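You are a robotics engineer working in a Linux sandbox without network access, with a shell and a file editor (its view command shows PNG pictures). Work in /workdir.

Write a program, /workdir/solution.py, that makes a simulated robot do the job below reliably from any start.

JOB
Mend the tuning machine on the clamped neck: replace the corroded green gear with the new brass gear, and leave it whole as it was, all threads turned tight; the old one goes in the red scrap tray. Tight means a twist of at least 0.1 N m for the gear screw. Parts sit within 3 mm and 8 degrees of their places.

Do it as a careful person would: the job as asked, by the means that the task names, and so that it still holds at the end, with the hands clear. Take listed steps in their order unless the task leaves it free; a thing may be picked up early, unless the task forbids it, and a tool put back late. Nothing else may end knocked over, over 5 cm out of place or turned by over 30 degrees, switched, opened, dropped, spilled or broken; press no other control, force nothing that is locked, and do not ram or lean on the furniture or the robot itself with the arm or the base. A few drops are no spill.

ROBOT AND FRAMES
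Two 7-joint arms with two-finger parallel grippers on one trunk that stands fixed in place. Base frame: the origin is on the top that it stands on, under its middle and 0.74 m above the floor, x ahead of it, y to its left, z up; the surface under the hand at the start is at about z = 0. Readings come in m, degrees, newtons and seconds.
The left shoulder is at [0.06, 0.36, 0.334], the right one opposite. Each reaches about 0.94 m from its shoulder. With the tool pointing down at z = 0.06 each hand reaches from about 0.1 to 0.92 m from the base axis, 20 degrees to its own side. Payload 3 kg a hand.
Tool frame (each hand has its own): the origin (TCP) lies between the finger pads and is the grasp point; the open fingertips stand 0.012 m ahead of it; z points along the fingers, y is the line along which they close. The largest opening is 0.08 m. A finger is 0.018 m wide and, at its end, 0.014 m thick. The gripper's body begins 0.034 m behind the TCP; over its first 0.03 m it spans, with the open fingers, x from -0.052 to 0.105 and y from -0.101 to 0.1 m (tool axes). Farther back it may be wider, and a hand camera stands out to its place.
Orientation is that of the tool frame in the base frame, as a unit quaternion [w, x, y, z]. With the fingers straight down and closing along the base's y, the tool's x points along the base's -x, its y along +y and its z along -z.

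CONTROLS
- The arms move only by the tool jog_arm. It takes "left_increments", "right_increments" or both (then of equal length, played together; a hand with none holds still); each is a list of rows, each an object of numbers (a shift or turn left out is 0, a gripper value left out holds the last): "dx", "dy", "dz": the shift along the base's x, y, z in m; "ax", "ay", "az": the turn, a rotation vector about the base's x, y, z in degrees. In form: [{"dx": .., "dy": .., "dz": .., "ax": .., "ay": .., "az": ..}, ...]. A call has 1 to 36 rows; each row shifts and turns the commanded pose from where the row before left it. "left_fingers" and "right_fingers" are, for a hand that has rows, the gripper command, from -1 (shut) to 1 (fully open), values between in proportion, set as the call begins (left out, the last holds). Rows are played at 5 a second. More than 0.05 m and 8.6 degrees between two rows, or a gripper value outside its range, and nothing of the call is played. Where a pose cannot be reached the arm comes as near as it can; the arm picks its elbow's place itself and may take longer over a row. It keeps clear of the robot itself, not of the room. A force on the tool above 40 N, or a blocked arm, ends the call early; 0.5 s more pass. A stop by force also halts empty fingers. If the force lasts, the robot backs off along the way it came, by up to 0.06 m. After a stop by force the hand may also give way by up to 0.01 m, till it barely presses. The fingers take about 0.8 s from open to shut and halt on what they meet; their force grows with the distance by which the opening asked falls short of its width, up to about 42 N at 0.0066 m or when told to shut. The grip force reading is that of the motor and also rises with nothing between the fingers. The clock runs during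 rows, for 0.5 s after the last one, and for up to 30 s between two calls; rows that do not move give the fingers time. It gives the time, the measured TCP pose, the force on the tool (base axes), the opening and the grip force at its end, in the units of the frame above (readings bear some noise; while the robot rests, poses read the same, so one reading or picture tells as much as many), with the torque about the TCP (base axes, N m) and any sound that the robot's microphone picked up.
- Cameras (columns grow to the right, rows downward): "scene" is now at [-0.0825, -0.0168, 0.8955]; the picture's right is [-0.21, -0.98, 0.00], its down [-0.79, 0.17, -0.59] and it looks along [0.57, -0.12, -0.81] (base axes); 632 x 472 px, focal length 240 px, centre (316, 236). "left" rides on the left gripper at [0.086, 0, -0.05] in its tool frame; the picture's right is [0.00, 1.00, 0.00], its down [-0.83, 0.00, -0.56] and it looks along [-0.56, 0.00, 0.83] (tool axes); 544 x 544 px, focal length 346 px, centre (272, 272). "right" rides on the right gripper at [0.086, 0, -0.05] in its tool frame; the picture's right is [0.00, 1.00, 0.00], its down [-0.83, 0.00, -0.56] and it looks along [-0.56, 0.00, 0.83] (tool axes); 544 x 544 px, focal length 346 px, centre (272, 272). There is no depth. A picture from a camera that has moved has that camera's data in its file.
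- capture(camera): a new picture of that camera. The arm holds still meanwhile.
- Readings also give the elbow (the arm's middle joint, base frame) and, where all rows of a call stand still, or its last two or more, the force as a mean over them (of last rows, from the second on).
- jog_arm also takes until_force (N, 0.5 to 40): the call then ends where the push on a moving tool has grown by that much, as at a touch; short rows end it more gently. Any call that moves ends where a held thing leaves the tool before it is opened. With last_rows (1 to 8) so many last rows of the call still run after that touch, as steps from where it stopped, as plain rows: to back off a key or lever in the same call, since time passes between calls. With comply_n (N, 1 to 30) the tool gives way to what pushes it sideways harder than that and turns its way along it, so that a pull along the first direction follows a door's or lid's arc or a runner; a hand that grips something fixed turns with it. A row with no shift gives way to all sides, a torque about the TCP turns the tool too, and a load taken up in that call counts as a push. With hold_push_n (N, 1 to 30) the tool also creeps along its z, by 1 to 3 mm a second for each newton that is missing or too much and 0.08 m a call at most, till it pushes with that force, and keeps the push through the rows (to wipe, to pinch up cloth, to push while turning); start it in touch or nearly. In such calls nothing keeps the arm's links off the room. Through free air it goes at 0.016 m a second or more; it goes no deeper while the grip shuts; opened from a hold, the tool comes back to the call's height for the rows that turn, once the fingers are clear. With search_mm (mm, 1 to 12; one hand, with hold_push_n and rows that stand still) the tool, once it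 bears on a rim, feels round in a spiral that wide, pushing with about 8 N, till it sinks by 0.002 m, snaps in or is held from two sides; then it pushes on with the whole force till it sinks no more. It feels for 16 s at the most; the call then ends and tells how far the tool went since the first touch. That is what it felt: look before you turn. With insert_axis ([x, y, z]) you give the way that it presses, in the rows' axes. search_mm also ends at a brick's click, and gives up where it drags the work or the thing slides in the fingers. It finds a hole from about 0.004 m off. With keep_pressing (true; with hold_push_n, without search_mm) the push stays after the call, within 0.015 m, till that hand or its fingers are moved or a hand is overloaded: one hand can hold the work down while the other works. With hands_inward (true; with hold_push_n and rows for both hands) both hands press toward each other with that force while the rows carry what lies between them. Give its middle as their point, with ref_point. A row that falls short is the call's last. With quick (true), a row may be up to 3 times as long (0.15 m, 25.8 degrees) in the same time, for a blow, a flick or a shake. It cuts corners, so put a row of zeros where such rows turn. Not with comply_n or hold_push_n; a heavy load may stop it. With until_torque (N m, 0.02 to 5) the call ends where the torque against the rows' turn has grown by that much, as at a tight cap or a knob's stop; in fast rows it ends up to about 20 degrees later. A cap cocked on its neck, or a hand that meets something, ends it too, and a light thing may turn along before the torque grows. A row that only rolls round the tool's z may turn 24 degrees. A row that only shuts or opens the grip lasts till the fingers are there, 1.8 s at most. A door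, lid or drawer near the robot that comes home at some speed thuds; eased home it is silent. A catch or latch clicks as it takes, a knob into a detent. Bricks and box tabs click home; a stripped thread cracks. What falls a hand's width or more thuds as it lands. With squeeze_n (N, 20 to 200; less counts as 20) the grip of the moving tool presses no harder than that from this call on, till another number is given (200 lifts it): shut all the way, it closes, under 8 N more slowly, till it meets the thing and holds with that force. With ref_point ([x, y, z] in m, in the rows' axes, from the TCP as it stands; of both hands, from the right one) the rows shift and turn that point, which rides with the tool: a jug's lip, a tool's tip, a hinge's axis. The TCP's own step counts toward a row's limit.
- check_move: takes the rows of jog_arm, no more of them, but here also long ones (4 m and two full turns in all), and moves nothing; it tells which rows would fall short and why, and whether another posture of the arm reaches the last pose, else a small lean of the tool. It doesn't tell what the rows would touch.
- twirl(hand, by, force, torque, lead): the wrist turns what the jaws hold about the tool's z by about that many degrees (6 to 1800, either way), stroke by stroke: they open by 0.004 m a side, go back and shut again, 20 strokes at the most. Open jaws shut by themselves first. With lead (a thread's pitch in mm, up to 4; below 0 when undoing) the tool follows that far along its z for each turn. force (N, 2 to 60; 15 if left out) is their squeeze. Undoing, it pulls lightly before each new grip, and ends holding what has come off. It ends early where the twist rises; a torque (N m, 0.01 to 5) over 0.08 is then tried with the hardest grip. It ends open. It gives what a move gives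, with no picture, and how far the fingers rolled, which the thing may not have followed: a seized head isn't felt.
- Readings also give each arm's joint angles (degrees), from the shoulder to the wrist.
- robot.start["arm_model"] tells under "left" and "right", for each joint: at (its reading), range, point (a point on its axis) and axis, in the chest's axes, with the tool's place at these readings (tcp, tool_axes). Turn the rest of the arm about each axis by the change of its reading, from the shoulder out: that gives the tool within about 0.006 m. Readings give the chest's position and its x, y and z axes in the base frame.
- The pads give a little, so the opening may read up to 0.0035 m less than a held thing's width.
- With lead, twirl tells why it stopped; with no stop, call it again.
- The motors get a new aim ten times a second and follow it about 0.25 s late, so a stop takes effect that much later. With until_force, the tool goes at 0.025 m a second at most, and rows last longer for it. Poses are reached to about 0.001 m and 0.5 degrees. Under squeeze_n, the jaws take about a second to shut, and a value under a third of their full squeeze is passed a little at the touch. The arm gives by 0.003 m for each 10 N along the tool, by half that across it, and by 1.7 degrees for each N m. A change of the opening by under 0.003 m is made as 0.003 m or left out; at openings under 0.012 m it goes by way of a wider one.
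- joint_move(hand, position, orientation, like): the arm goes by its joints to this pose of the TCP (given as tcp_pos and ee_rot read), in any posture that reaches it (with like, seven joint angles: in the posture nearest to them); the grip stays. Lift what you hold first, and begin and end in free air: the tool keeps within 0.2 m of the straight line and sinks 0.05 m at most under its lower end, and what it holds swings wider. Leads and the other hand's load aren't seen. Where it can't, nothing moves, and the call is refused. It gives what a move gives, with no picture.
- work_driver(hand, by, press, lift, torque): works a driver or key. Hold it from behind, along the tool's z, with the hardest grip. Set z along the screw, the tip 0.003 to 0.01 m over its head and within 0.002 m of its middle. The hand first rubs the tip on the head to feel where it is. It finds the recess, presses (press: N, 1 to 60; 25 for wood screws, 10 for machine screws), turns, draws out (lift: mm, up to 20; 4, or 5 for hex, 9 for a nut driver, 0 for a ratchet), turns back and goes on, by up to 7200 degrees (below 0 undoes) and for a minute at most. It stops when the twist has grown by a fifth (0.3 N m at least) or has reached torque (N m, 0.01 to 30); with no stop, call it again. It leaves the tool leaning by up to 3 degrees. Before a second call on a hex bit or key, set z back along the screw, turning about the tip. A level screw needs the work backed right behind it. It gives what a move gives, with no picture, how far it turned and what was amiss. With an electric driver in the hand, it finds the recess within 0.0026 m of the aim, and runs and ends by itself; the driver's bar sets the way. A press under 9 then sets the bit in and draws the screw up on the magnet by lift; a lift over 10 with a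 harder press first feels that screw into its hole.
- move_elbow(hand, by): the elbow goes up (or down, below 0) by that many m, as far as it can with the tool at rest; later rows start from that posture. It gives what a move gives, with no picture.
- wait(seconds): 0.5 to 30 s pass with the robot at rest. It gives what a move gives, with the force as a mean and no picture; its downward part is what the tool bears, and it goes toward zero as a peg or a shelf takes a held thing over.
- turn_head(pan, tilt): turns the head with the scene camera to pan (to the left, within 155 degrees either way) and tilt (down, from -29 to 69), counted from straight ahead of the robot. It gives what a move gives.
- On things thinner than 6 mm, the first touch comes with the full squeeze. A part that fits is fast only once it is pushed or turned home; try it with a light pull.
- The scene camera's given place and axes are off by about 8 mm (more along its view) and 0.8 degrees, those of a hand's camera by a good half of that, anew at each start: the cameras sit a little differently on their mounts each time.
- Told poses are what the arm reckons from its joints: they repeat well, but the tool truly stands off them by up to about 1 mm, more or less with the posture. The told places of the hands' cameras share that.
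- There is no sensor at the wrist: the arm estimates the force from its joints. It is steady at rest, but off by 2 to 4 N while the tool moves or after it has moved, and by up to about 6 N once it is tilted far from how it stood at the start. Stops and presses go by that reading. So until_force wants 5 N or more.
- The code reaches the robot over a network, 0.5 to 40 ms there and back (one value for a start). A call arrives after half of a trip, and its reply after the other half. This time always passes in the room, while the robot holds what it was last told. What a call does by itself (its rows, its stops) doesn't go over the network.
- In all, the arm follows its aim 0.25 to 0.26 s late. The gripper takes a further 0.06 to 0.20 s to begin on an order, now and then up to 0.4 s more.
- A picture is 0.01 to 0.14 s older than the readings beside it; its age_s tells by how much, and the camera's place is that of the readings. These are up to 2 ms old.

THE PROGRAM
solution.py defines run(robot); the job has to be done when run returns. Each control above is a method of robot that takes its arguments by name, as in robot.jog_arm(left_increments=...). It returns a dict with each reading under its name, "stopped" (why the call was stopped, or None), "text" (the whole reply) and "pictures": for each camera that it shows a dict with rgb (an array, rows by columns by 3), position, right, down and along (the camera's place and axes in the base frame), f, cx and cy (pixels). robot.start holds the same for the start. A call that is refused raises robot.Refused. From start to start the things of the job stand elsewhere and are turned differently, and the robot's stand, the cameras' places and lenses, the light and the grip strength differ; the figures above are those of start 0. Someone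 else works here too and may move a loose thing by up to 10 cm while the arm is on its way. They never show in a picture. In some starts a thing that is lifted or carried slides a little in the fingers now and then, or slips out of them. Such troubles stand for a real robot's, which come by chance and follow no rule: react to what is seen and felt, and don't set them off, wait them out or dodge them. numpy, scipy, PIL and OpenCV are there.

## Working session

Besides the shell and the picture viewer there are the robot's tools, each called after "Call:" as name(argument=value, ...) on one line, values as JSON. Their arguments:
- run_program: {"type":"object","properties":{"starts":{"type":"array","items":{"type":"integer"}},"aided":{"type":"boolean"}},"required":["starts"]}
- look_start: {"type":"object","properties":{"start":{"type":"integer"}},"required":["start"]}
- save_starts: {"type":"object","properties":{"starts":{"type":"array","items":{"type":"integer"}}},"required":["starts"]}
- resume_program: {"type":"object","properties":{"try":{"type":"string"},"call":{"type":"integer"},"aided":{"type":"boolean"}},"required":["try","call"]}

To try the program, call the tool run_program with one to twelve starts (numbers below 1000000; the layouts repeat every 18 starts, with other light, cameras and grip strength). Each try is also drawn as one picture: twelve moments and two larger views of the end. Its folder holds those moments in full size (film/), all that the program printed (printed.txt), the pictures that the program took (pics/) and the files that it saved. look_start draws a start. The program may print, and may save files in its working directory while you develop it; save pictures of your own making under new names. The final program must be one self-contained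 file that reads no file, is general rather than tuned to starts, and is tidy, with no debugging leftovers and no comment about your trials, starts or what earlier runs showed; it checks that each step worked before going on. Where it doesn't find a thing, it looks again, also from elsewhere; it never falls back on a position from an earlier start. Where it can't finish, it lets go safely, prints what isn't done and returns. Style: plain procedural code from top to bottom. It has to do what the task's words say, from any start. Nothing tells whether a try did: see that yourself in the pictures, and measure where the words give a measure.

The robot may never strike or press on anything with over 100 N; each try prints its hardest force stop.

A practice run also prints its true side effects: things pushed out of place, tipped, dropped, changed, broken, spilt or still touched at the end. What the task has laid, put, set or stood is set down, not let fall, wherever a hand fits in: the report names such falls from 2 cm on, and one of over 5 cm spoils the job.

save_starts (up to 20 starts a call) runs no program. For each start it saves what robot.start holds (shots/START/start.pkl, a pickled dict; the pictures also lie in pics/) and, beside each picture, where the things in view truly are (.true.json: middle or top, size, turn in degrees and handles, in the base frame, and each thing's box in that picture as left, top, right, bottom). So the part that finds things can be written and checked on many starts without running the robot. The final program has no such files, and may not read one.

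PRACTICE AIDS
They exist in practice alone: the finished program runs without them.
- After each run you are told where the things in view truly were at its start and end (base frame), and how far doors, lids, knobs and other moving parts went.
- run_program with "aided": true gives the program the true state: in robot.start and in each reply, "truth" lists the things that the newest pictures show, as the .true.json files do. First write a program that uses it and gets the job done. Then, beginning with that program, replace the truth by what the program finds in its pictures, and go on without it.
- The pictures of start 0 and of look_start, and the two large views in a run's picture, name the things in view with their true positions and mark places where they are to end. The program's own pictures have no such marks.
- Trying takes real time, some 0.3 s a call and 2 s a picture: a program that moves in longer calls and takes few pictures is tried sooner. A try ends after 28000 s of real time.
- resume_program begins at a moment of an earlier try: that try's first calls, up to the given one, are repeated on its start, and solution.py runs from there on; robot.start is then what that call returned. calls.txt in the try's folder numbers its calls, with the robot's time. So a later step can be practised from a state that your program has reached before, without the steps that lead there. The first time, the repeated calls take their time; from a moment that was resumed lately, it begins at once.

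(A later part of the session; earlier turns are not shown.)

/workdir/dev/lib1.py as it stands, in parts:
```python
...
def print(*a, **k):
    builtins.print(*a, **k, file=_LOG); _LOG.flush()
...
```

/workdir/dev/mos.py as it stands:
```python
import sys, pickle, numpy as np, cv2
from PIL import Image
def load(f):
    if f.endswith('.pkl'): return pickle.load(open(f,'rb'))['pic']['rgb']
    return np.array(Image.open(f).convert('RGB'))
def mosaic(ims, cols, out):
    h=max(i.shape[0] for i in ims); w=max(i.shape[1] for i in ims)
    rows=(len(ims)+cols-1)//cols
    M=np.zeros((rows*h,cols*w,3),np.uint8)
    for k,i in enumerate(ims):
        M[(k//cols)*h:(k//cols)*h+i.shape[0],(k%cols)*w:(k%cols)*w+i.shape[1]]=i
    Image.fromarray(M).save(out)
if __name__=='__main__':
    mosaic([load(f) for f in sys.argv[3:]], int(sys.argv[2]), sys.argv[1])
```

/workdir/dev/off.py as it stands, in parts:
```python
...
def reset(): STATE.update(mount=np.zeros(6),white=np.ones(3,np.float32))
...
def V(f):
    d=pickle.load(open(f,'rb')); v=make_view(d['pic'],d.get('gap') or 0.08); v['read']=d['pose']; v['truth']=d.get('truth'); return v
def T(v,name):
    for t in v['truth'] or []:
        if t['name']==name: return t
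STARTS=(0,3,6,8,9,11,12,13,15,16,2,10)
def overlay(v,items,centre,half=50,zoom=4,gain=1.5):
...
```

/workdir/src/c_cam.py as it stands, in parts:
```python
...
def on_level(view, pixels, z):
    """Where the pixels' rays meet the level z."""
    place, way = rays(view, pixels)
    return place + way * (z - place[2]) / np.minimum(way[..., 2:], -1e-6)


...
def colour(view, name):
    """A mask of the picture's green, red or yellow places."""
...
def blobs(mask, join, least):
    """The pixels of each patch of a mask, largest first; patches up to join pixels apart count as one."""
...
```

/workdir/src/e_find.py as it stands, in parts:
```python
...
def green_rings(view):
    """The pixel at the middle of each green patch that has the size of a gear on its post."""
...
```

View /tmp/m1.png

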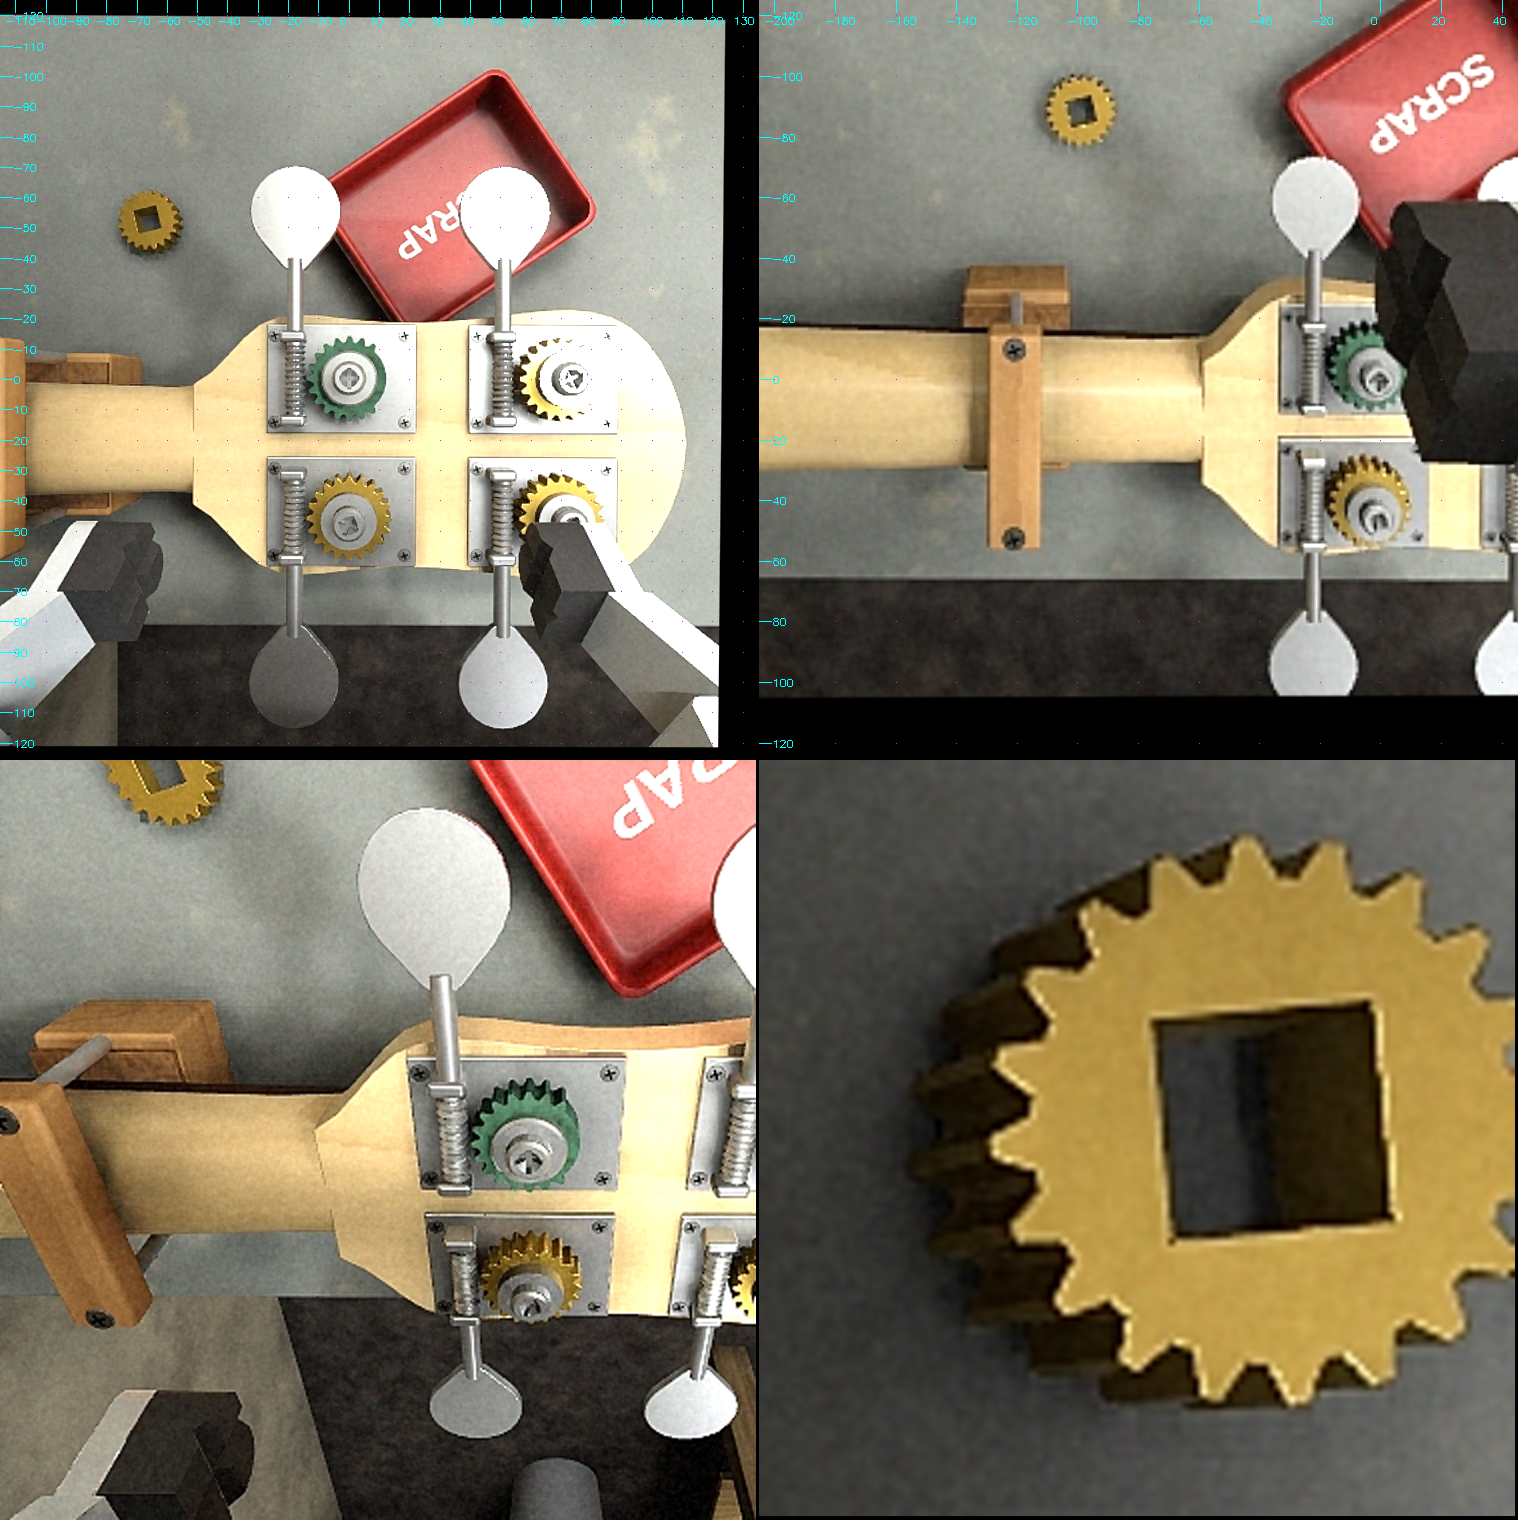

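```bash
cd /workdir; ls; ls src dev runs; cat src/a_head.py src/c_cam.py
```

```text
dev
pics
runs
shots
solution.py
src
start0
dev:
e1.py
e10.py
e11.py
e12.py
e13.py
e2.py
e3.py
e4.py
e5.py
e6.py
e7.py
e8.py
e9.py
lib0.py
lib1.py
mos.py
mounts.pkl
off.py

runs:
002_start1
003_start1
004_start1
005_start1
006_start1
007_start1
008_start1
009_start10
009_start14
009_start17
009_start19
009_start2
009_start20
009_start22
009_start23
009_start25
009_start4
009_start5
009_start7
010_start1
011_start1
012_start1
013_start1
014_start17
014_start19
014_start2
015_start1
015_start10
015_start14
015_start17
015_start19
015_start2
015_start20
015_start3
015_start4
015_start5
015_start7
015_start8
016_start10
016_start17
016_start20
017_start0
017_start10
017_start11
017_start12
017_start13
017_start15
017_start16
017_start2
017_start3
017_start6
017_start8
017_start9

src:
a_head.py
c_cam.py
d_fit.py
e_find.py
"""Replace the corroded green gear of a tuning machine with the new brass one.

The right hand does the work and its camera does the looking. Lengths are in
metres, angles in degrees, places in the base frame unless said otherwise.
A pose is a pair (place, axes). The machine's frame has its origin on the table
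under the green gear's post, with y along the neck toward the head's end.
"""
import cv2
import numpy as np
from scipy.optimize import least_squares
from scipy.spatial.transform import Rotation

UP = np.array([0.0, 0.0, 1.0])

# The hand, in its tool frame.
FINGERTIP = 0.012
CAMERA_PLACE = np.array([0.086, 0.0, -0.05])
CAMERA_LEAN = 34.25  # with the tool tilted by this much the camera looks straight down
YAW_RANGE = (-55, 195)  # well inside the wrist's limits

# The parts' sizes.
GEAR_RADIUS, GEAR_ROOT, GEAR_HOLE, GEAR_THICK, GEAR_TEETH = 0.014, 0.012, 0.011, 0.008, 20
WASHER_RADIUS, WASHER_HOLE, WASHER_THICK = 0.009, 0.0033, 0.004
HEAD_RADIUS, HEAD_THICK, SHANK_RADIUS, SHANK_LENGTH, PITCH = 0.0055, 0.004, 0.003, 0.009, 0.001
TRAY_FLOOR, TRAY_RIM = 0.004, 0.022

# The headstock, in the machine's frame: its four posts, and the small screws that hold their plates.
PLATE_TOP = 0.062
POSTS = np.array([[x, y, 0.0] for x in (0, 0.046) for y in (0, 0.070)])
PLATE_SCREWS = np.array([post + [x, y, 0.0] for post in POSTS for x in (-0.015, 0.015) for y in (-0.026, 0.0188)])

STATE = {}  # the robot's latest readings and what has been measured of the room


def unit(v):
    return np.asarray(v, float) / np.linalg.norm(v)


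def turned(axis, degrees):
    return Rotation.from_euler(axis, degrees, degrees=True).as_matrix()


def wrapped(angle, period):
    return (angle + period / 2) % period - period / 2


def flat_distance(a, b):
    return np.linalg.norm((np.asarray(a) - b)[..., :2], axis=-1)


def heading(axes):
    return np.degrees(np.arctan2(axes[1, 0], axes[0, 0]))


def lean(axes):
    """The angle between a part's own axis and the upright."""
    return np.degrees(np.arccos(np.clip(axes[2, 2], -1, 1)))


# ------------------------------------------------------------------ the camera

def make_view(picture, gap):
    axes = np.array([picture["right"], picture["down"], picture["along"]], float).T
    axes = Rotation.from_matrix(axes).as_matrix()
    tool = axes @ turned("xz", [-CAMERA_LEAN, 90]).T
    place = np.array(picture["position"], float)
    return {"rgb": np.asarray(picture["rgb"], np.float32) * STATE["white"], "place": place, "axes": axes,
            "f": float(picture["f"]), "middle": np.array([picture["cx"], picture["cy"]], float) - 0.5,
            "tool": tool, "tcp": place - tool @ CAMERA_PLACE, "gap": gap}


def camera(view, mount=None):
    """Place and axes of a view, corrected for how the camera truly sits on the hand."""
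    mount = STATE["mount"] if mount is None else mount
    return view["place"] + view["axes"] @ mount[:3], view["axes"] @ Rotation.from_rotvec(mount[3:]).as_matrix()


def project(view, points, mount=None):
    place, axes = camera(view, mount)
    local = (np.asarray(points) - place) @ axes
    return view["f"] * local[..., :2] / np.maximum(local[..., 2:], 1e-3) + view["middle"]


def rays(view, pixels):
    place, axes = camera(view)
    flat = (np.asarray(pixels, float) - view["middle"]) / view["f"]
    return place, np.concatenate([flat, np.ones_like(flat[..., :1])], -1) @ axes.T


def on_level(view, pixels, z):
    """Where the pixels' rays meet the level z."""
    place, way = rays(view, pixels)
    return place + way * (z - place[2]) / np.minimum(way[..., 2:], -1e-6)


def crossing(views, pixels):
    """The point nearest to one ray of each view, and by how many pixels it misses them."""
    left, right = np.zeros((3, 3)), np.zeros(3)
    for view, pixel in zip(views, pixels):
        place, way = rays(view, pixel)
        across = np.eye(3) - np.outer(unit(way), unit(way))
        left, right = left + across, right + across @ place
    point = np.linalg.lstsq(left, right, rcond=None)[0]
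    return point, max(np.linalg.norm(project(view, point) - pixel) for view, pixel in zip(views, pixels))


def level_grid(centre, reach, cell):
    steps = np.arange(-round(reach / cell), round(reach / cell) + 1) * cell
    x, y = np.meshgrid(steps, steps, indexing="ij")
    return np.dstack([x, y, np.zeros_like(x)]) + centre


def sample(image, pixels):
    """The image's values at a 2-D array of pixel positions; 0 outside it."""
    pixels = np.asarray(pixels, np.float32)
    return cv2.remap(np.asarray(image, np.float32), pixels[..., 0], pixels[..., 1], cv2.INTER_LINEAR)


def blurred(image, sigma):
    return cv2.GaussianBlur(image, (0, 0), sigma)


def disc(diameter):
    return cv2.getStructuringElement(cv2.MORPH_ELLIPSE, (diameter, diameter))


def corners(box):
    return np.array([[x, y, z] for x in box[0:2] for y in box[2:4] for z in box[4:6]])


def finger_boxes(gap):
    """The fingers as boxes (x from, to, y from, to, z from, to) in the tool frame."""
    boxes = []
    for half, thick, back, front in ((0.009, 0.014, -0.006, FINGERTIP), (0.011, 0.027, -0.036, -0.006)):
        for side in (-1, 1):
            boxes.append((-half, half, *sorted((side * gap / 2, side * (gap / 2 + thick))), back, front))
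    return boxes


def unhidden(view):
    """1 where the picture shows the room, 0 where it shows the fingers."""
    if "unhidden" not in view:
        mask = np.ones(view["rgb"].shape[:2], np.uint8)
        for box in finger_boxes(view["gap"]):
            outline = project(view, view["tcp"] + corners(box) @ view["tool"].T)
            cv2.fillConvexPoly(mask, cv2.convexHull(np.round(outline).astype(np.int32)), 0)
        view["unhidden"] = cv2.erode(mask, disc(7), borderValue=0).astype(np.float32)
    return view["unhidden"]


def colour(view, name):
    """A mask of the picture's green, red or yellow places."""
    red, green, blue = np.moveaxis(blurred(view["rgb"], 0.8), 2, 0)

    def over(a, b):
        return (a - b) / (a + b + 20)

    if name == "green":
        return (over(green, red) > 0.13) & (over(green, blue) > 0.03)
    if name == "red":
        return (over(red, green) > 0.16) & (over(green, blue) < 0.3 * over(red, green))
    return (over(green, blue) > 0.12) & (over(red, green) > -0.03) & (over(red, green) < 0.7 * over(green, blue))


def blobs(mask, join, least):
    """The pixels of each patch of a mask, largest first; patches up to join pixels apart count as one."""
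    mask = mask.astype(np.uint8)
    count, labels = cv2.connectedComponents(cv2.dilate(mask, disc(join)))
    sizes = np.bincount(labels[mask > 0], minlength=count)
    return [np.argwhere((labels == k) & (mask > 0))[:, ::-1].astype(np.float32)
            for k in np.argsort(-sizes) if sizes[k] >= least]


def outline_middle(pixels):
    moments = cv2.moments(cv2.convexHull(pixels))
    return np.array([moments["m10"], moments["m01"]]) / moments["m00"] if moments["m00"] else pixels.mean(0)
```

```bash
cd /workdir; cat src/d_fit.py src/e_find.py; cat dev/off.py; cat /tmp/t1.py; cat dev/lib1.py
```

```text
# ------------------------------------------------- fitting parts to the pictures
# A shape is an array with a row for each point on the part's edges: its place, its direction,
# the normals of the two faces that meet there, and 1 where the edge shows only as a silhouette.

def ring_edges(outline, z, up):
    """The edges of a flat face with this outline (anticlockwise round the material), facing up (1) or down (-1)."""
    ahead = np.roll(outline, -1, 0)
    along = (ahead - outline) / np.linalg.norm(ahead - outline, axis=1)[:, None]
    zero = np.zeros(len(outline))
    return np.column_stack([(outline + ahead) / 2, zero + z, along, zero, along[:, 1], -along[:, 0], zero,
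                            zero, zero, zero + up, zero])


def circle(radius, count):
    angles = np.arange(count) * 2 * np.pi / count
    return radius / np.cos(np.pi / count) * np.column_stack([np.cos(angles), np.sin(angles)])


def side_edges(radius, levels, count=24):
    """The lines along a cylinder's side, of which two at a time show as its silhouette."""
    faces = np.column_stack([circle(np.cos(np.pi / count), count), np.zeros(count)])
    return np.array([[*(radius * unit(a + b) + z * UP), *UP, *a, *b, 1]
                     for a, b in zip(faces, np.roll(faces, -1, 0)) for z in levels])


def gear_shape():
    """About the gear's middle, with the square hole along x and y."""
    tooth = ((-0.34, GEAR_ROOT), (-0.09, GEAR_RADIUS), (0.09, GEAR_RADIUS), (0.34, GEAR_ROOT))
    polar = np.array([((k + part) * 2 * np.pi / GEAR_TEETH, r) for k in range(GEAR_TEETH) for part, r in tooth])
    teeth = polar[:, 1:] * np.column_stack([np.cos(polar[:, 0]), np.sin(polar[:, 0])])
    side = np.column_stack([np.linspace(-0.5, 0.5, 13)[:-1], np.full(12, 0.5)]) * GEAR_HOLE
    square = np.vstack([side @ turned("z", -90 * k)[:2, :2].T for k in range(4)])
    return np.vstack([ring_edges(teeth, GEAR_THICK / 2, 1), ring_edges(square, GEAR_THICK / 2, 1),
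                      ring_edges(teeth, -GEAR_THICK / 2, -1)[::3]])


def washer_shape():
    """About the washer's middle; the hole is left out, since the screw may hide it."""
    return np.vstack([ring_edges(circle(WASHER_RADIUS - 0.0002, 48), WASHER_THICK / 2, 1),
                      ring_edges(circle(WASHER_RADIUS - 0.0002, 40), -WASHER_THICK / 2, -1),
                      side_edges(WASHER_RADIUS, (-0.001, 0.001))])


def head_shape():
    """About the middle of the screw's head, with z pointing away from the shank."""
    return np.vstack([ring_edges(circle(HEAD_RADIUS - 0.0003, 36), HEAD_THICK / 2, 1),
                      ring_edges(circle(HEAD_RADIUS, 30), -HEAD_THICK / 2, -1),
                      side_edges(HEAD_RADIUS, (-0.001, 0, 0.001))])


def screw_shape():
    tip = -HEAD_THICK / 2 - SHANK_LENGTH
    return np.vstack([head_shape(), side_edges(SHANK_RADIUS, np.linspace(tip + 0.001, tip + 0.007, 8)),
                      ring_edges(circle(SHANK_RADIUS - 0.0003, 16), tip, -1)])


GEAR, WASHER, HEAD, SCREW = gear_shape(), washer_shape(), head_shape(), screw_shape()


def edge_image(view):
    """For each pixel the colour gradients' products xx, xy and yy, and whether it shows the room."""
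    if "edges" not in view:
        levels = blurred(np.log(view["rgb"] + 20), 0.8)
        x, y = (cv2.Sobel(levels, cv2.CV_32F, *order, scale=1 / 8) for order in ((1, 0), (0, 1)))
        view["edges"] = np.dstack([(x * x).mean(2), (x * y).mean(2), (y * y).mean(2), unhidden(view)])
    return view["edges"]


def edge_scores(shape, views, places, axes):
    """For each of many poses, how well the shape's visible edges lie on edges of the pictures (0 to about 1)."""
    def carried(columns):
        return shape[:, columns:columns + 3] @ np.swapaxes(axes, -1, -2)

    points = places[:, None] + carried(0)
    along, one, other = carried(3), carried(6), carried(9)
    total, count = 0, 0
    for view in views:
        sight = camera(view)[0] - points
        first, second = (sight * one).sum(-1) > 0, (sight * other).sum(-1) > 0
        pixels = project(view, points)
        way = project(view, points + 1e-4 * along) - pixels
        x, y = np.moveaxis(way / (np.linalg.norm(way, axis=-1, keepdims=True) + 1e-9), -1, 0)
        xx, xy, yy, shown = np.moveaxis(sample(edge_image(view), pixels), -1, 0)
        lengthwise = np.maximum(xx * x * x + 2 * xy * x * y + yy * y * y, 0)
        contrast = np.sqrt(np.maximum(xx + yy - lengthwise, 0)) - np.sqrt(lengthwise)
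        visible = np.where(shape[:, 12] > 0, first != second, first | second)
        total = total + (visible * shown * contrast / (np.abs(contrast) + 0.04)).sum(1)
        count = count + (visible * (0.3 + 0.7 * shown)).sum(1)
    return total / count


def fit_shape(shape, views, pose, shift, turn=(0, 0, 0), tries=1500):
    """The best pose within these shifts along and turns about the base's axes, and its score."""
    random = np.random.default_rng(0)
    span = np.r_[shift, np.radians(turn)]
    best = np.zeros((1, 6))
    for narrowing in (1, 0.35, 0.2, 0.1, 0.05, 0.025):
        count = tries if narrowing == 1 else 320
        moves = best[np.arange(count) % len(best)] + random.uniform(-1, 1, (count, 6)) * span * narrowing
        moves = np.vstack([best, np.clip(moves, -span, span)])
        places, axes = pose[0] + moves[:, :3], Rotation.from_rotvec(moves[:, 3:]).as_matrix() @ pose[1]
        scores = edge_scores(shape, views, places, axes)
        order = np.argsort(-scores)
        best = moves[order[:8 if narrowing > 0.3 else 2]]
    return (places[order[0]], axes[order[0]]), scores[order[0]]


# ------------------------------------------------------ measuring the headstock

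def machine_to_base(points):
    return STATE["origin"] + np.asarray(points) @ turned("z", STATE["yaw"]).T


def base_to_machine(points):
    return (np.asarray(points) - STATE["origin"]) @ turned("z", STATE["yaw"])


def green_rings(view):
    """The pixel at the middle of each green patch that has the size of a gear on its post."""
    found = []
    for pixels in blobs(colour(view, "green"), 7, 25):
        flat = on_level(view, pixels, PLATE_TOP + GEAR_THICK)[:, :2].astype(np.float32)
        width, length = sorted(cv2.minAreaRect(flat * 1000)[1])
        if 17 < width and length < 45:
            found.append(outline_middle(pixels))
    return found


def plate_screws_seen(view, reach, swing=0):
    """Numbers and pixels of the plate screws, sought as a pattern of dark dots within reach of where it is expected."""
    cell = 0.00025
    grid = level_grid(machine_to_base(PLATE_SCREWS.mean(0) + PLATE_TOP * UP), 0.085, cell)
    pixels = project(view, grid)
    levels = blurred(np.log(sample(view["rgb"].mean(2), pixels) + 15), 1.0)
    dark = cv2.morphologyEx(levels, cv2.MORPH_BLACKHAT, disc(17))
    dots = (blurred(dark, 2.5) - blurred(dark, 7)) * sample(unhidden(view), pixels)
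    votes, n, best = np.clip(cv2.dilate(dots, disc(3)), 0, 0.08), round(reach / cell), (-1, None)
    for yaw in np.arange(-swing, swing + 1):
        cells = np.round((machine_to_base(PLATE_SCREWS @ turned("z", yaw).T) - grid[0, 0])[:, :2] / cell).astype(int)
        total = blurred(sum(votes[i - n:i + n + 1, j - n:j + n + 1] for i, j in cells), 1.5)
        if total.max() > best[0]:
            best = total.max(), cells + np.unravel_index(total.argmax(), total.shape) - n
    numbers, found = [], []
    for number, (i, j) in enumerate(best[1]):
        near = dots[i - 5:i + 6, j - 5:j + 6]
        a, b = np.unravel_index(near.argmax(), near.shape)
        if near[a, b] > 0.03 and 0 < a < 10 and 0 < b < 10:
            fine = [(after - before) / (2 * (2 * peak - before - after) + 1e-9)
                    for before, peak, after in (near[a - 1:a + 2, b], near[a, b - 1:b + 2])]
            numbers.append(number)
            found.append(project(view, grid[i + a - 5, j + b - 5] + np.r_[fine, 0] * cell))
    return numbers, np.reshape(found, (-1, 2))


def calibrate(views):
    """Fit the machine's frame and the camera's seat on the hand to close views; True if they agree."""
    gear_middle = (PLATE_TOP + GEAR_THICK * 0.75) * UP
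    rings = []
    for view in views:
        expected = project(view, STATE["origin"] + gear_middle)
        near = [pixel for pixel in green_rings(view) if np.linalg.norm(pixel - expected) < 100]
        rings += [(view, near[0])] if near else []
    if len(rings) < 4:
        return False

    def ring_misses(x):
        mount = np.r_[x[:3], 0, 0, 0]
        misses = [project(view, np.r_[x[3:], 0] + gear_middle, mount) - pixel for view, pixel in rings]
        return np.concatenate(misses + [x[:3] / 0.004])

    rough = least_squares(ring_misses, np.r_[0, 0, 0, STATE["origin"][:2]], loss="soft_l1", f_scale=2, x_scale=1e-3).x
    STATE.update(mount=np.r_[rough[:3], 0, 0, 0], origin=np.r_[rough[3:], 0], yaw=0.0)

    def screw_misses(x, seen):
        screws = x[6:9] + (PLATE_SCREWS + PLATE_TOP * UP) @ turned("z", np.degrees(x[9])).T
        return np.concatenate([(project(view, screws[numbers], x[:6]) - pixels).ravel()
                               for view, (numbers, pixels) in zip(views, seen)] + [x[3:6] / 0.02])

    for reach, swing in ((0.006, 25), (0.003, 1), (0.0015, 0)):
        seen = [plate_screws_seen(view, reach, swing) for view in views]
        start = np.r_[STATE["mount"], STATE["origin"], np.radians(STATE["yaw"])]
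        start = least_squares(screw_misses, start, args=(seen,), loss="soft_l1", x_scale=1e-3).x
        fit = least_squares(screw_misses, start, args=(seen,), loss="cauchy", f_scale=0.7, x_scale=1e-3)
        STATE.update(mount=fit.x[:6], origin=fit.x[6:9], yaw=np.degrees(fit.x[9]))
    agreeing = np.linalg.norm(fit.fun[:-3].reshape(-1, 2), axis=1) < 1.5
    return agreeing.sum() >= 6 * len(views) and agreeing.mean() > 0.65


def post_seen(view):
    """The foot of the post as this very view shows it, which cancels the arm's error in this posture."""
    numbers, pixels = plate_screws_seen(view, 0.0015)
    shift = np.zeros(3)
    if len(numbers) >= 5:
        screws = machine_to_base(PLATE_SCREWS[numbers] + PLATE_TOP * UP)
        shift = least_squares(lambda x: np.r_[(project(view, screws + x) - pixels).ravel(), x / 0.001], shift,
                              loss="cauchy", f_scale=0.7, x_scale=1e-3).x
    return STATE["origin"] + PLATE_TOP * UP + shift

import sys,glob,pickle,json,time
sys.path.insert(0,'/workdir/dev')
from mos import load, mosaic
import numpy as np
np.set_printoptions(precision=4, suppress=True, linewidth=170)
for _f in sorted(glob.glob('/workdir/src/*.py')): exec(compile(open(_f).read(),_f,'exec'))
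def reset(): STATE.update(mount=np.zeros(6),white=np.ones(3,np.float32))
reset()
def V(f):
    d=pickle.load(open(f,'rb')); v=make_view(d['pic'],d.get('gap') or 0.08); v['read']=d['pose']; v['truth']=d.get('truth'); return v
def T(v,name):
    for t in v['truth'] or []:
        if t['name']==name: return t
STARTS=(0,3,6,8,9,11,12,13,15,16,2,10)
def overlay(v,items,centre,half=50,zoom=4,gain=1.5):
    q=np.round(project(v,centre)).astype(int); pad=np.pad(np.clip(v['rgb']*gain,0,255).astype(np.uint8),((300,300),(300,300),(0,0)))
    q=np.clip(q,-200,700)
    im=cv2.resize(pad[300+q[1]-half:300+q[1]+half,300+q[0]-half:300+q[0]+half],None,fx=zoom,fy=zoom,interpolation=cv2.INTER_CUBIC)
    for (shape,pose),col in zip(items,[(255,0,0),(0,255,255),(255,0,255),(0,0,255)]):
        P=pose[0]+shape[:,:3]@pose[1].T; s=camera(v)[0]-P; a=(s*(shape[:,6:9]@pose[1].T)).sum(1)>0; b=(s*(shape[:,9:12]@pose[1].T)).sum(1)>0
        for p in project(v,P[np.where(shape[:,12]>0,a!=b,a|b)]): cv2.circle(im,tuple(np.round((p-q+half+0.5)*zoom-0.5).astype(int).tolist()),1,col,-1)
    return im
exec(open('/workdir/dev/off.py').read())
cal={}; ims=[]
for s in STARTS:
    reset(); t0=time.time()
    v=V(f'/workdir/runs/017_start{s}/s0.pkl'); G0=np.array(T(v,'corroded green gear')['centre'])
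    m=np.median(v['rgb'][60:360,150:400].reshape(-1,3),0); STATE['white']=(m.mean()/m).astype(np.float32)
    v=V(f'/workdir/runs/017_start{s}/s0.pkl')
    rs=[on_level(v,p,0.068) for p in green_rings(v)]
    vs=[V(f'/workdir/runs/017_start{s}/c{k}.pkl') for k in (0,2,3,4,5,6,7,9)]
    STATE['origin']=np.r_[min(rs,key=lambda p:np.linalg.norm(p-G0))[:2],0]
    ok=calibrate(vs); top=STATE['origin']+PLATE_TOP*UP
    (w,_),sw=fit_shape(WASHER,vs,(top+0.010*UP,np.eye(3)),(0.002,0.002,0.002))
    (h,_),sh=fit_shape(HEAD,vs,(top+0.014*UP,np.eye(3)),(0.002,0.002,0.002))
    print(s,np.round(m),len(rs),ok,np.round(STATE['mount'][:3]*1e3,1),np.round((STATE['origin']-G0*[1,1,0])*1e3,1),'yaw %.2f'%STATE['yaw'],'washer',np.round((w-top)*1e3,2),'%.2f'%sw,'head',np.round((h-top)*1e3,2),'%.2f'%sh,'%.1fs'%(time.time()-t0))
    cal[s]=dict(STATE)
    if s in (6,12,16):
        for k in (0,2,3,5): ims.append(overlay(vs[k],[(WASHER,(w,np.eye(3))),(HEAD,(h,np.eye(3)))],w))
pickle.dump(cal,open('/workdir/dev/cal.pkl','wb')); mosaic(ims,4,'/tmp/m1.png')
import numpy as np, cv2, pickle
from scipy.spatial.transform import Rotation as Rot
np.set_printoptions(precision=4, suppress=True, linewidth=160)
S = {}
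DOWN = np.diag([-1.0, 1.0, -1.0])
def Rz(d): return Rot.from_euler('z', d, degrees=True).as_matrix()
def Ry(d): return Rot.from_euler('y', d, degrees=True).as_matrix()
def Rx(d): return Rot.from_euler('x', d, degrees=True).as_matrix()
def ori(yaw, tilt=0): return Rz(yaw) @ Ry(tilt) @ DOWN
def note(r):
    S['r'] = r
    return r
def pose(h='right'):
    r = S['r']; q = r[h + '_ee_rot']
    return np.array(r[h + '_tcp_pos']), Rot.from_quat([q[1], q[2], q[3], q[0]]).as_matrix()
def angles():
    p, R = pose()
    yaw = np.degrees(np.arctan2(-R[0, 1], R[1, 1]))
    near = np.degrees(np.arctan2(p[1] + 0.36, p[0] - 0.06)) - S['r']['right_joint angles'][6]
    yaw += 360 * round((near - yaw) / 360)
    z = Rz(-yaw) @ R[:, 2]
    return yaw, np.degrees(np.arctan2(-z[0], -z[2]))
def row(d, w=(0,0,0)): return dict(zip(('dx', 'dy', 'dz', 'ax', 'ay', 'az'), map(float, np.r_[d, w])))
def move(robot, p, yaw=None, tilt=0, step=0.04, turn=8.0, gap=None, quiet=False, **kw):
    p0, R0 = pose(); y0, t0 = angles(); p = np.array(p, float)
    if yaw is None: yaw = y0
    n = int(max(1, np.ceil(np.linalg.norm(p - p0) / step), np.ceil(np.hypot(yaw - y0, tilt - t0) / turn)))
    rows = []
    for i in range(1, n + 1):
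        R = ori(y0 + (yaw - y0) * i / n, t0 + (tilt - t0) * i / n)
        rows.append(row((p - p0) / n, Rot.from_matrix(R @ R0.T).as_rotvec(degrees=True))); R0 = R
    if gap is not None: kw['right_fingers'] = float(np.clip(gap / 0.04 - 1, -1, 1))
    for i in range(0, len(rows), 36):
        r = note(robot.jog_arm(right_increments=rows[i:i + 36], **kw))
        if r['stopped']:
            print('stopped', r['stopped'])
            if 'until_force' not in kw: raise RuntimeError(r['text'])
            break
    p1, R1 = pose()
    if not quiet: print('at', p1, 'err', np.round((p1 - p)*1e3,1), 'rot', np.round(Rot.from_matrix(R1 @ R0.T).as_rotvec(degrees=True),1), 'F', r['right_force'], 'gap', r['right_finger_gap'], 't', r['clock'], 'j', np.round(r['right_joint angles']).astype(int), 'el', r['right_elbow'][2])
    return r
def park_left(robot):
    p = np.array(S['r']['left_tcp_pos']); d = np.array([0.45, 0.38, 0.35]) - p
    n = int(np.ceil(np.linalg.norm(d) / 0.04))
    note(robot.jog_arm(left_increments=[row(d / n)] * n))
CAM = np.array([0.086, 0, -0.05]); ALONG = np.array([-0.5632, 0, 0.8263])
def view(robot, target, dist, yaw, tilt, **kw):
    return move(robot, np.array(target) - ori(yaw, tilt) @ (CAM + ALONG * dist), yaw, tilt, **kw)
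def truth(name):
    for t in S['r'].get('truth', []):
        if t['name'] == name: return t
def snap(robot, tag=None, h='right'):
    r = robot.capture(camera=h)
    pic = r['pictures'][h]
    if 'truth' in r: S['r']['truth'] = r['truth']
    if tag:
        pickle.dump(dict(pic=pic, pose=pose(), truth=r.get('truth'), gap=S['r']['right_finger_gap']), open(tag + '.pkl', 'wb'))
    return pic
def short(r,*names):
    keep=[l for l in r['text'].split('\n') if not l.startswith(('left','chest','head','right_elbow',"right_joint",'right joints','right_ee'))]
    print(' | '.join(keep).replace('right_',''))
    tell(*names)
def grip(robot,gap,n=3,**kw):
    return note(robot.jog_arm(right_increments=[{}]*n, right_fingers=float(np.clip(gap/0.04-1,-1,1)),**kw))
def tell(*names):
    for t in S['r'].get('truth', []):
        if any(n in t['name'] for n in names): print('    ', t['name'], t['centre'], t['yaw'], t['tilt'], t['foot_top_z'])
import builtins
_LOG = open('log.txt', 'w')
def print(*a, **k):
    builtins.print(*a, **k, file=_LOG); _LOG.flush()
def shift(robot, d, n=1, **kw):
    return note(robot.jog_arm(right_increments=[row(np.array(d)/n)]*n, **kw))
def fine(robot, p, yaw, tilt=0, tol=0.00035, tries=6):
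    for k in range(tries):
        e = np.array(p) - pose()[0]
        if np.abs(e).max() < tol: break
        shift(robot, e * 0.7)
    print('fine', k, np.round((pose()[0]-p)*1e3,1))
```

```bash
cd /workdir; cat > /tmp/t0.py <<'E'
exec(open('/workdir/dev/off.py').read())
ims=[]
for s in STARTS:
    reset()
    v=V(f'/workdir/runs/017_start{s}/s0.pkl'); G0=np.array(T(v,'corroded green gear')['centre'])
    m=np.median(v['rgb'][60:360,150:400].reshape(-1,3),0); STATE['white']=(m.mean()/m).astype(np.float32)
    v=V(f'/workdir/runs/017_start{s}/s0.pkl')
    print(s,m,G0,np.round(v['tcp']-v['read'][0],4),np.round(np.degrees(Rotation.from_matrix(v['tool']@v['read'][1].T).as_rotvec()),2),[len(b) for b in blobs(colour(v,'green'),7,5)],len(green_rings(v)))
    ims.append(overlay(v,[],G0,half=40,zoom=4))
mosaic(ims,4,'/tmp/m1.png')
E
python /tmp/t0.py; cat dev/mos.py
```

```text
0 [147. 139. 125.] [ 0.629 -0.205  0.066] [ 0.0008 -0.0005 -0.0008] [-0.02  0.01  0.06] [2404, 128] 0
3 [113. 111. 105.] [ 0.629 -0.105  0.066] [-0.0007 -0.     -0.0009] [ 0.09 -0.04 -0.07] [2157, 137] 0
6 [129. 129. 121.] [ 0.579 -0.255  0.066] [-0.0005 -0.0004 -0.001 ] [0.02 0.01 0.03] [340, 180] 1
8 [151. 145. 124.] [ 0.629 -0.105  0.066] [-0.0001 -0.0001 -0.0006] [-0.05 -0.01 -0.18] [2078, 121] 0
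9 [123. 120. 118.] [ 0.629 -0.055  0.066] [-0.0009  0.0004 -0.001 ] [0.01 0.11 0.05] [1636, 146] 0
11 [144. 138. 122.] [ 0.629 -0.055  0.066] [ 0.     -0.0003 -0.0013] [ 0.12  0.02 -0.07] [1801, 127] 0
12 [148. 140. 126.] [ 0.629 -0.105  0.066] [-0.0002  0.0007 -0.0008] [-0.06  0.04 -0.06] [1680, 121] 0
13 [164. 158. 148.] [ 0.629 -0.105  0.066] [ 0.0007  0.     -0.0007] [-0.03  0.06 -0.08] [1990, 114] 0
15 [142. 133. 117.] [ 0.629 -0.105  0.066] [ 0.0002 -0.0008 -0.0008] [-0.1   0.    0.04] [1970, 124] 0
16 [142. 131. 109.] [ 0.629 -0.105  0.066] [-0.0007 -0.0001 -0.0008] [-0.04  0.15 -0.03] [1770, 130] 0
2 [159. 145. 130.] [ 0.629 -0.105  0.066] [ 0.0009 -0.0001 -0.001 ] [ 0.07  0.1  -0.14] [2070, 122] 0
10 [121. 121. 121.] [ 0.629 -0.105  0.066] [ 0.      0.0007 -0.0008] [ 0.    0.07 -0.04] [1748, 158] 0
import sys, pickle, numpy as np, cv2
from PIL import Image
def load(f):
    if f.endswith('.pkl'): return pickle.load(open(f,'rb'))['pic']['rgb']
    return np.array(Image.open(f).convert('RGB'))
def mosaic(ims, cols, out):
    h=max(i.shape[0] for i in ims); w=max(i.shape[1] for i in ims)
    rows=(len(ims)+cols-1)//cols
    M=np.zeros((rows*h,cols*w,3),np.uint8)
    for k,i in enumerate(ims):
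        M[(k//cols)*h:(k//cols)*h+i.shape[0],(k%cols)*w:(k%cols)*w+i.shape[1]]=i
    Image.fromarray(M).save(out)
if __name__=='__main__':
    mosaic([load(f) for f in sys.argv[3:]], int(sys.argv[2]), sys.argv[1])
```

View /tmp/m1.png

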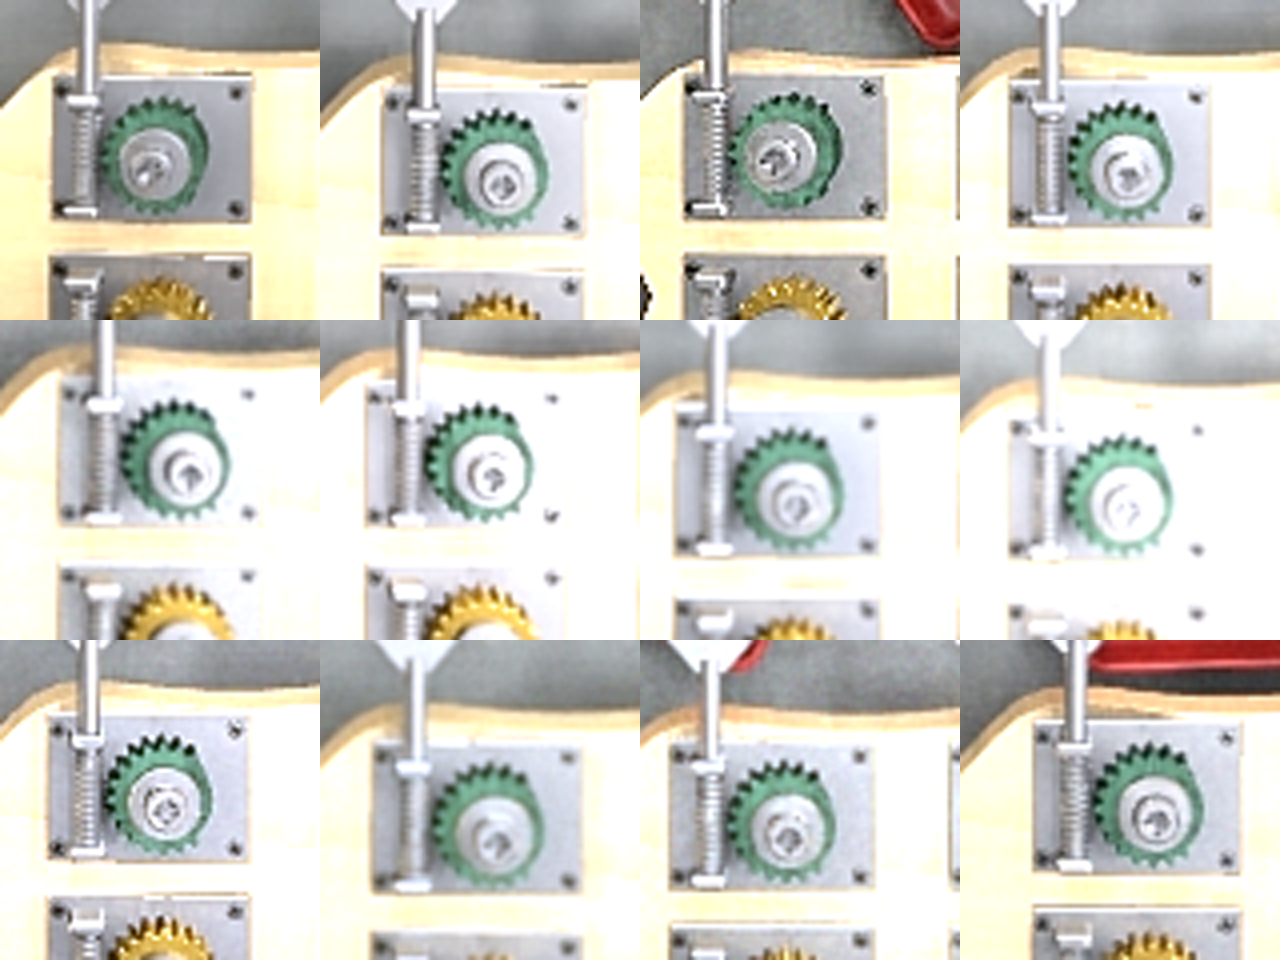

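```bash
cd /workdir; cat > /tmp/t0.py <<'E'
exec(open('/workdir/dev/off.py').read())
ims=[]
for s in (0,6,13,10):
    reset()
    v=V(f'/workdir/runs/017_start{s}/s0.pkl'); G0=np.array(T(v,'corroded green gear')['centre'])
    m=np.median(v['rgb'][60:360,150:400].reshape(-1,3),0); STATE['white']=(m.mean()/m).astype(np.float32)
    v=V(f'/workdir/runs/017_start{s}/s0.pkl')
    im=np.clip(v['rgb'],0,255).astype(np.uint8); im[colour(v,'green')]=(255,0,255); ims.append(im)
    for p in blobs(colour(v,'green'),7,5):
        flat = on_level(v, p, 0.07)[:, :2].astype(np.float32); print(s,len(p),p.mean(0),cv2.minAreaRect(flat * 1000), v['rgb'][p[:,1].astype(int),p[:,0].astype(int)].mean(0))
mosaic(ims,2,'/tmp/m1.png')
E
python /tmp/t0.py
```

```text
0 2404 [91.1356 31.7766] ((264.8604736328125, -316.8792419433594), (99.60752868652344, 31.887205123901367), 41.96404266357422) [37.9449 78.297  44.6232]
0 128 [204.5625 392.7734] ((621.33837890625, -206.35165405273438), (15.202912330627441, 23.683048248291016), 2.915463924407959) [58.707  85.3093 70.281 ]
6 340 [57.9559  6.5441] ((243.82362365722656, -354.0283203125), (26.48785400390625, 15.648219108581543), 89.99130249023438) [32.0672 66.6577 35.4341]
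6 180 [157.4833 343.9   ] ((574.768310546875, -255.8341522216797), (25.280502319335938, 22.540889739990234), 39.840850830078125) [62.7423 90.9252 75.6434]
13 1990 [207.4136  29.91  ] ((268.14404296875, -206.37266540527344), (74.11243438720703, 35.3874626159668), 10.85977840423584) [43.7472 83.4094 50.7743]
13 114 [303.2544 398.5965] ((625.818115234375, -108.9482650756836), (11.340682983398438, 23.605897903442383), 39.81931686401367) [ 90.6012 127.6157 110.0344]
10 1748 [213.0635  26.6367] ((262.6139831542969, -198.18685913085938), (66.16710662841797, 34.020076751708984), 11.303655624389648) [29.0584 57.5761 33.6219]
10 158 [309.1582 397.9051] ((625.575439453125, -102.5246810913086), (16.452272415161133, 25.525466918945312), 55.630863189697266) [60.424  89.2911 75.6076]
```

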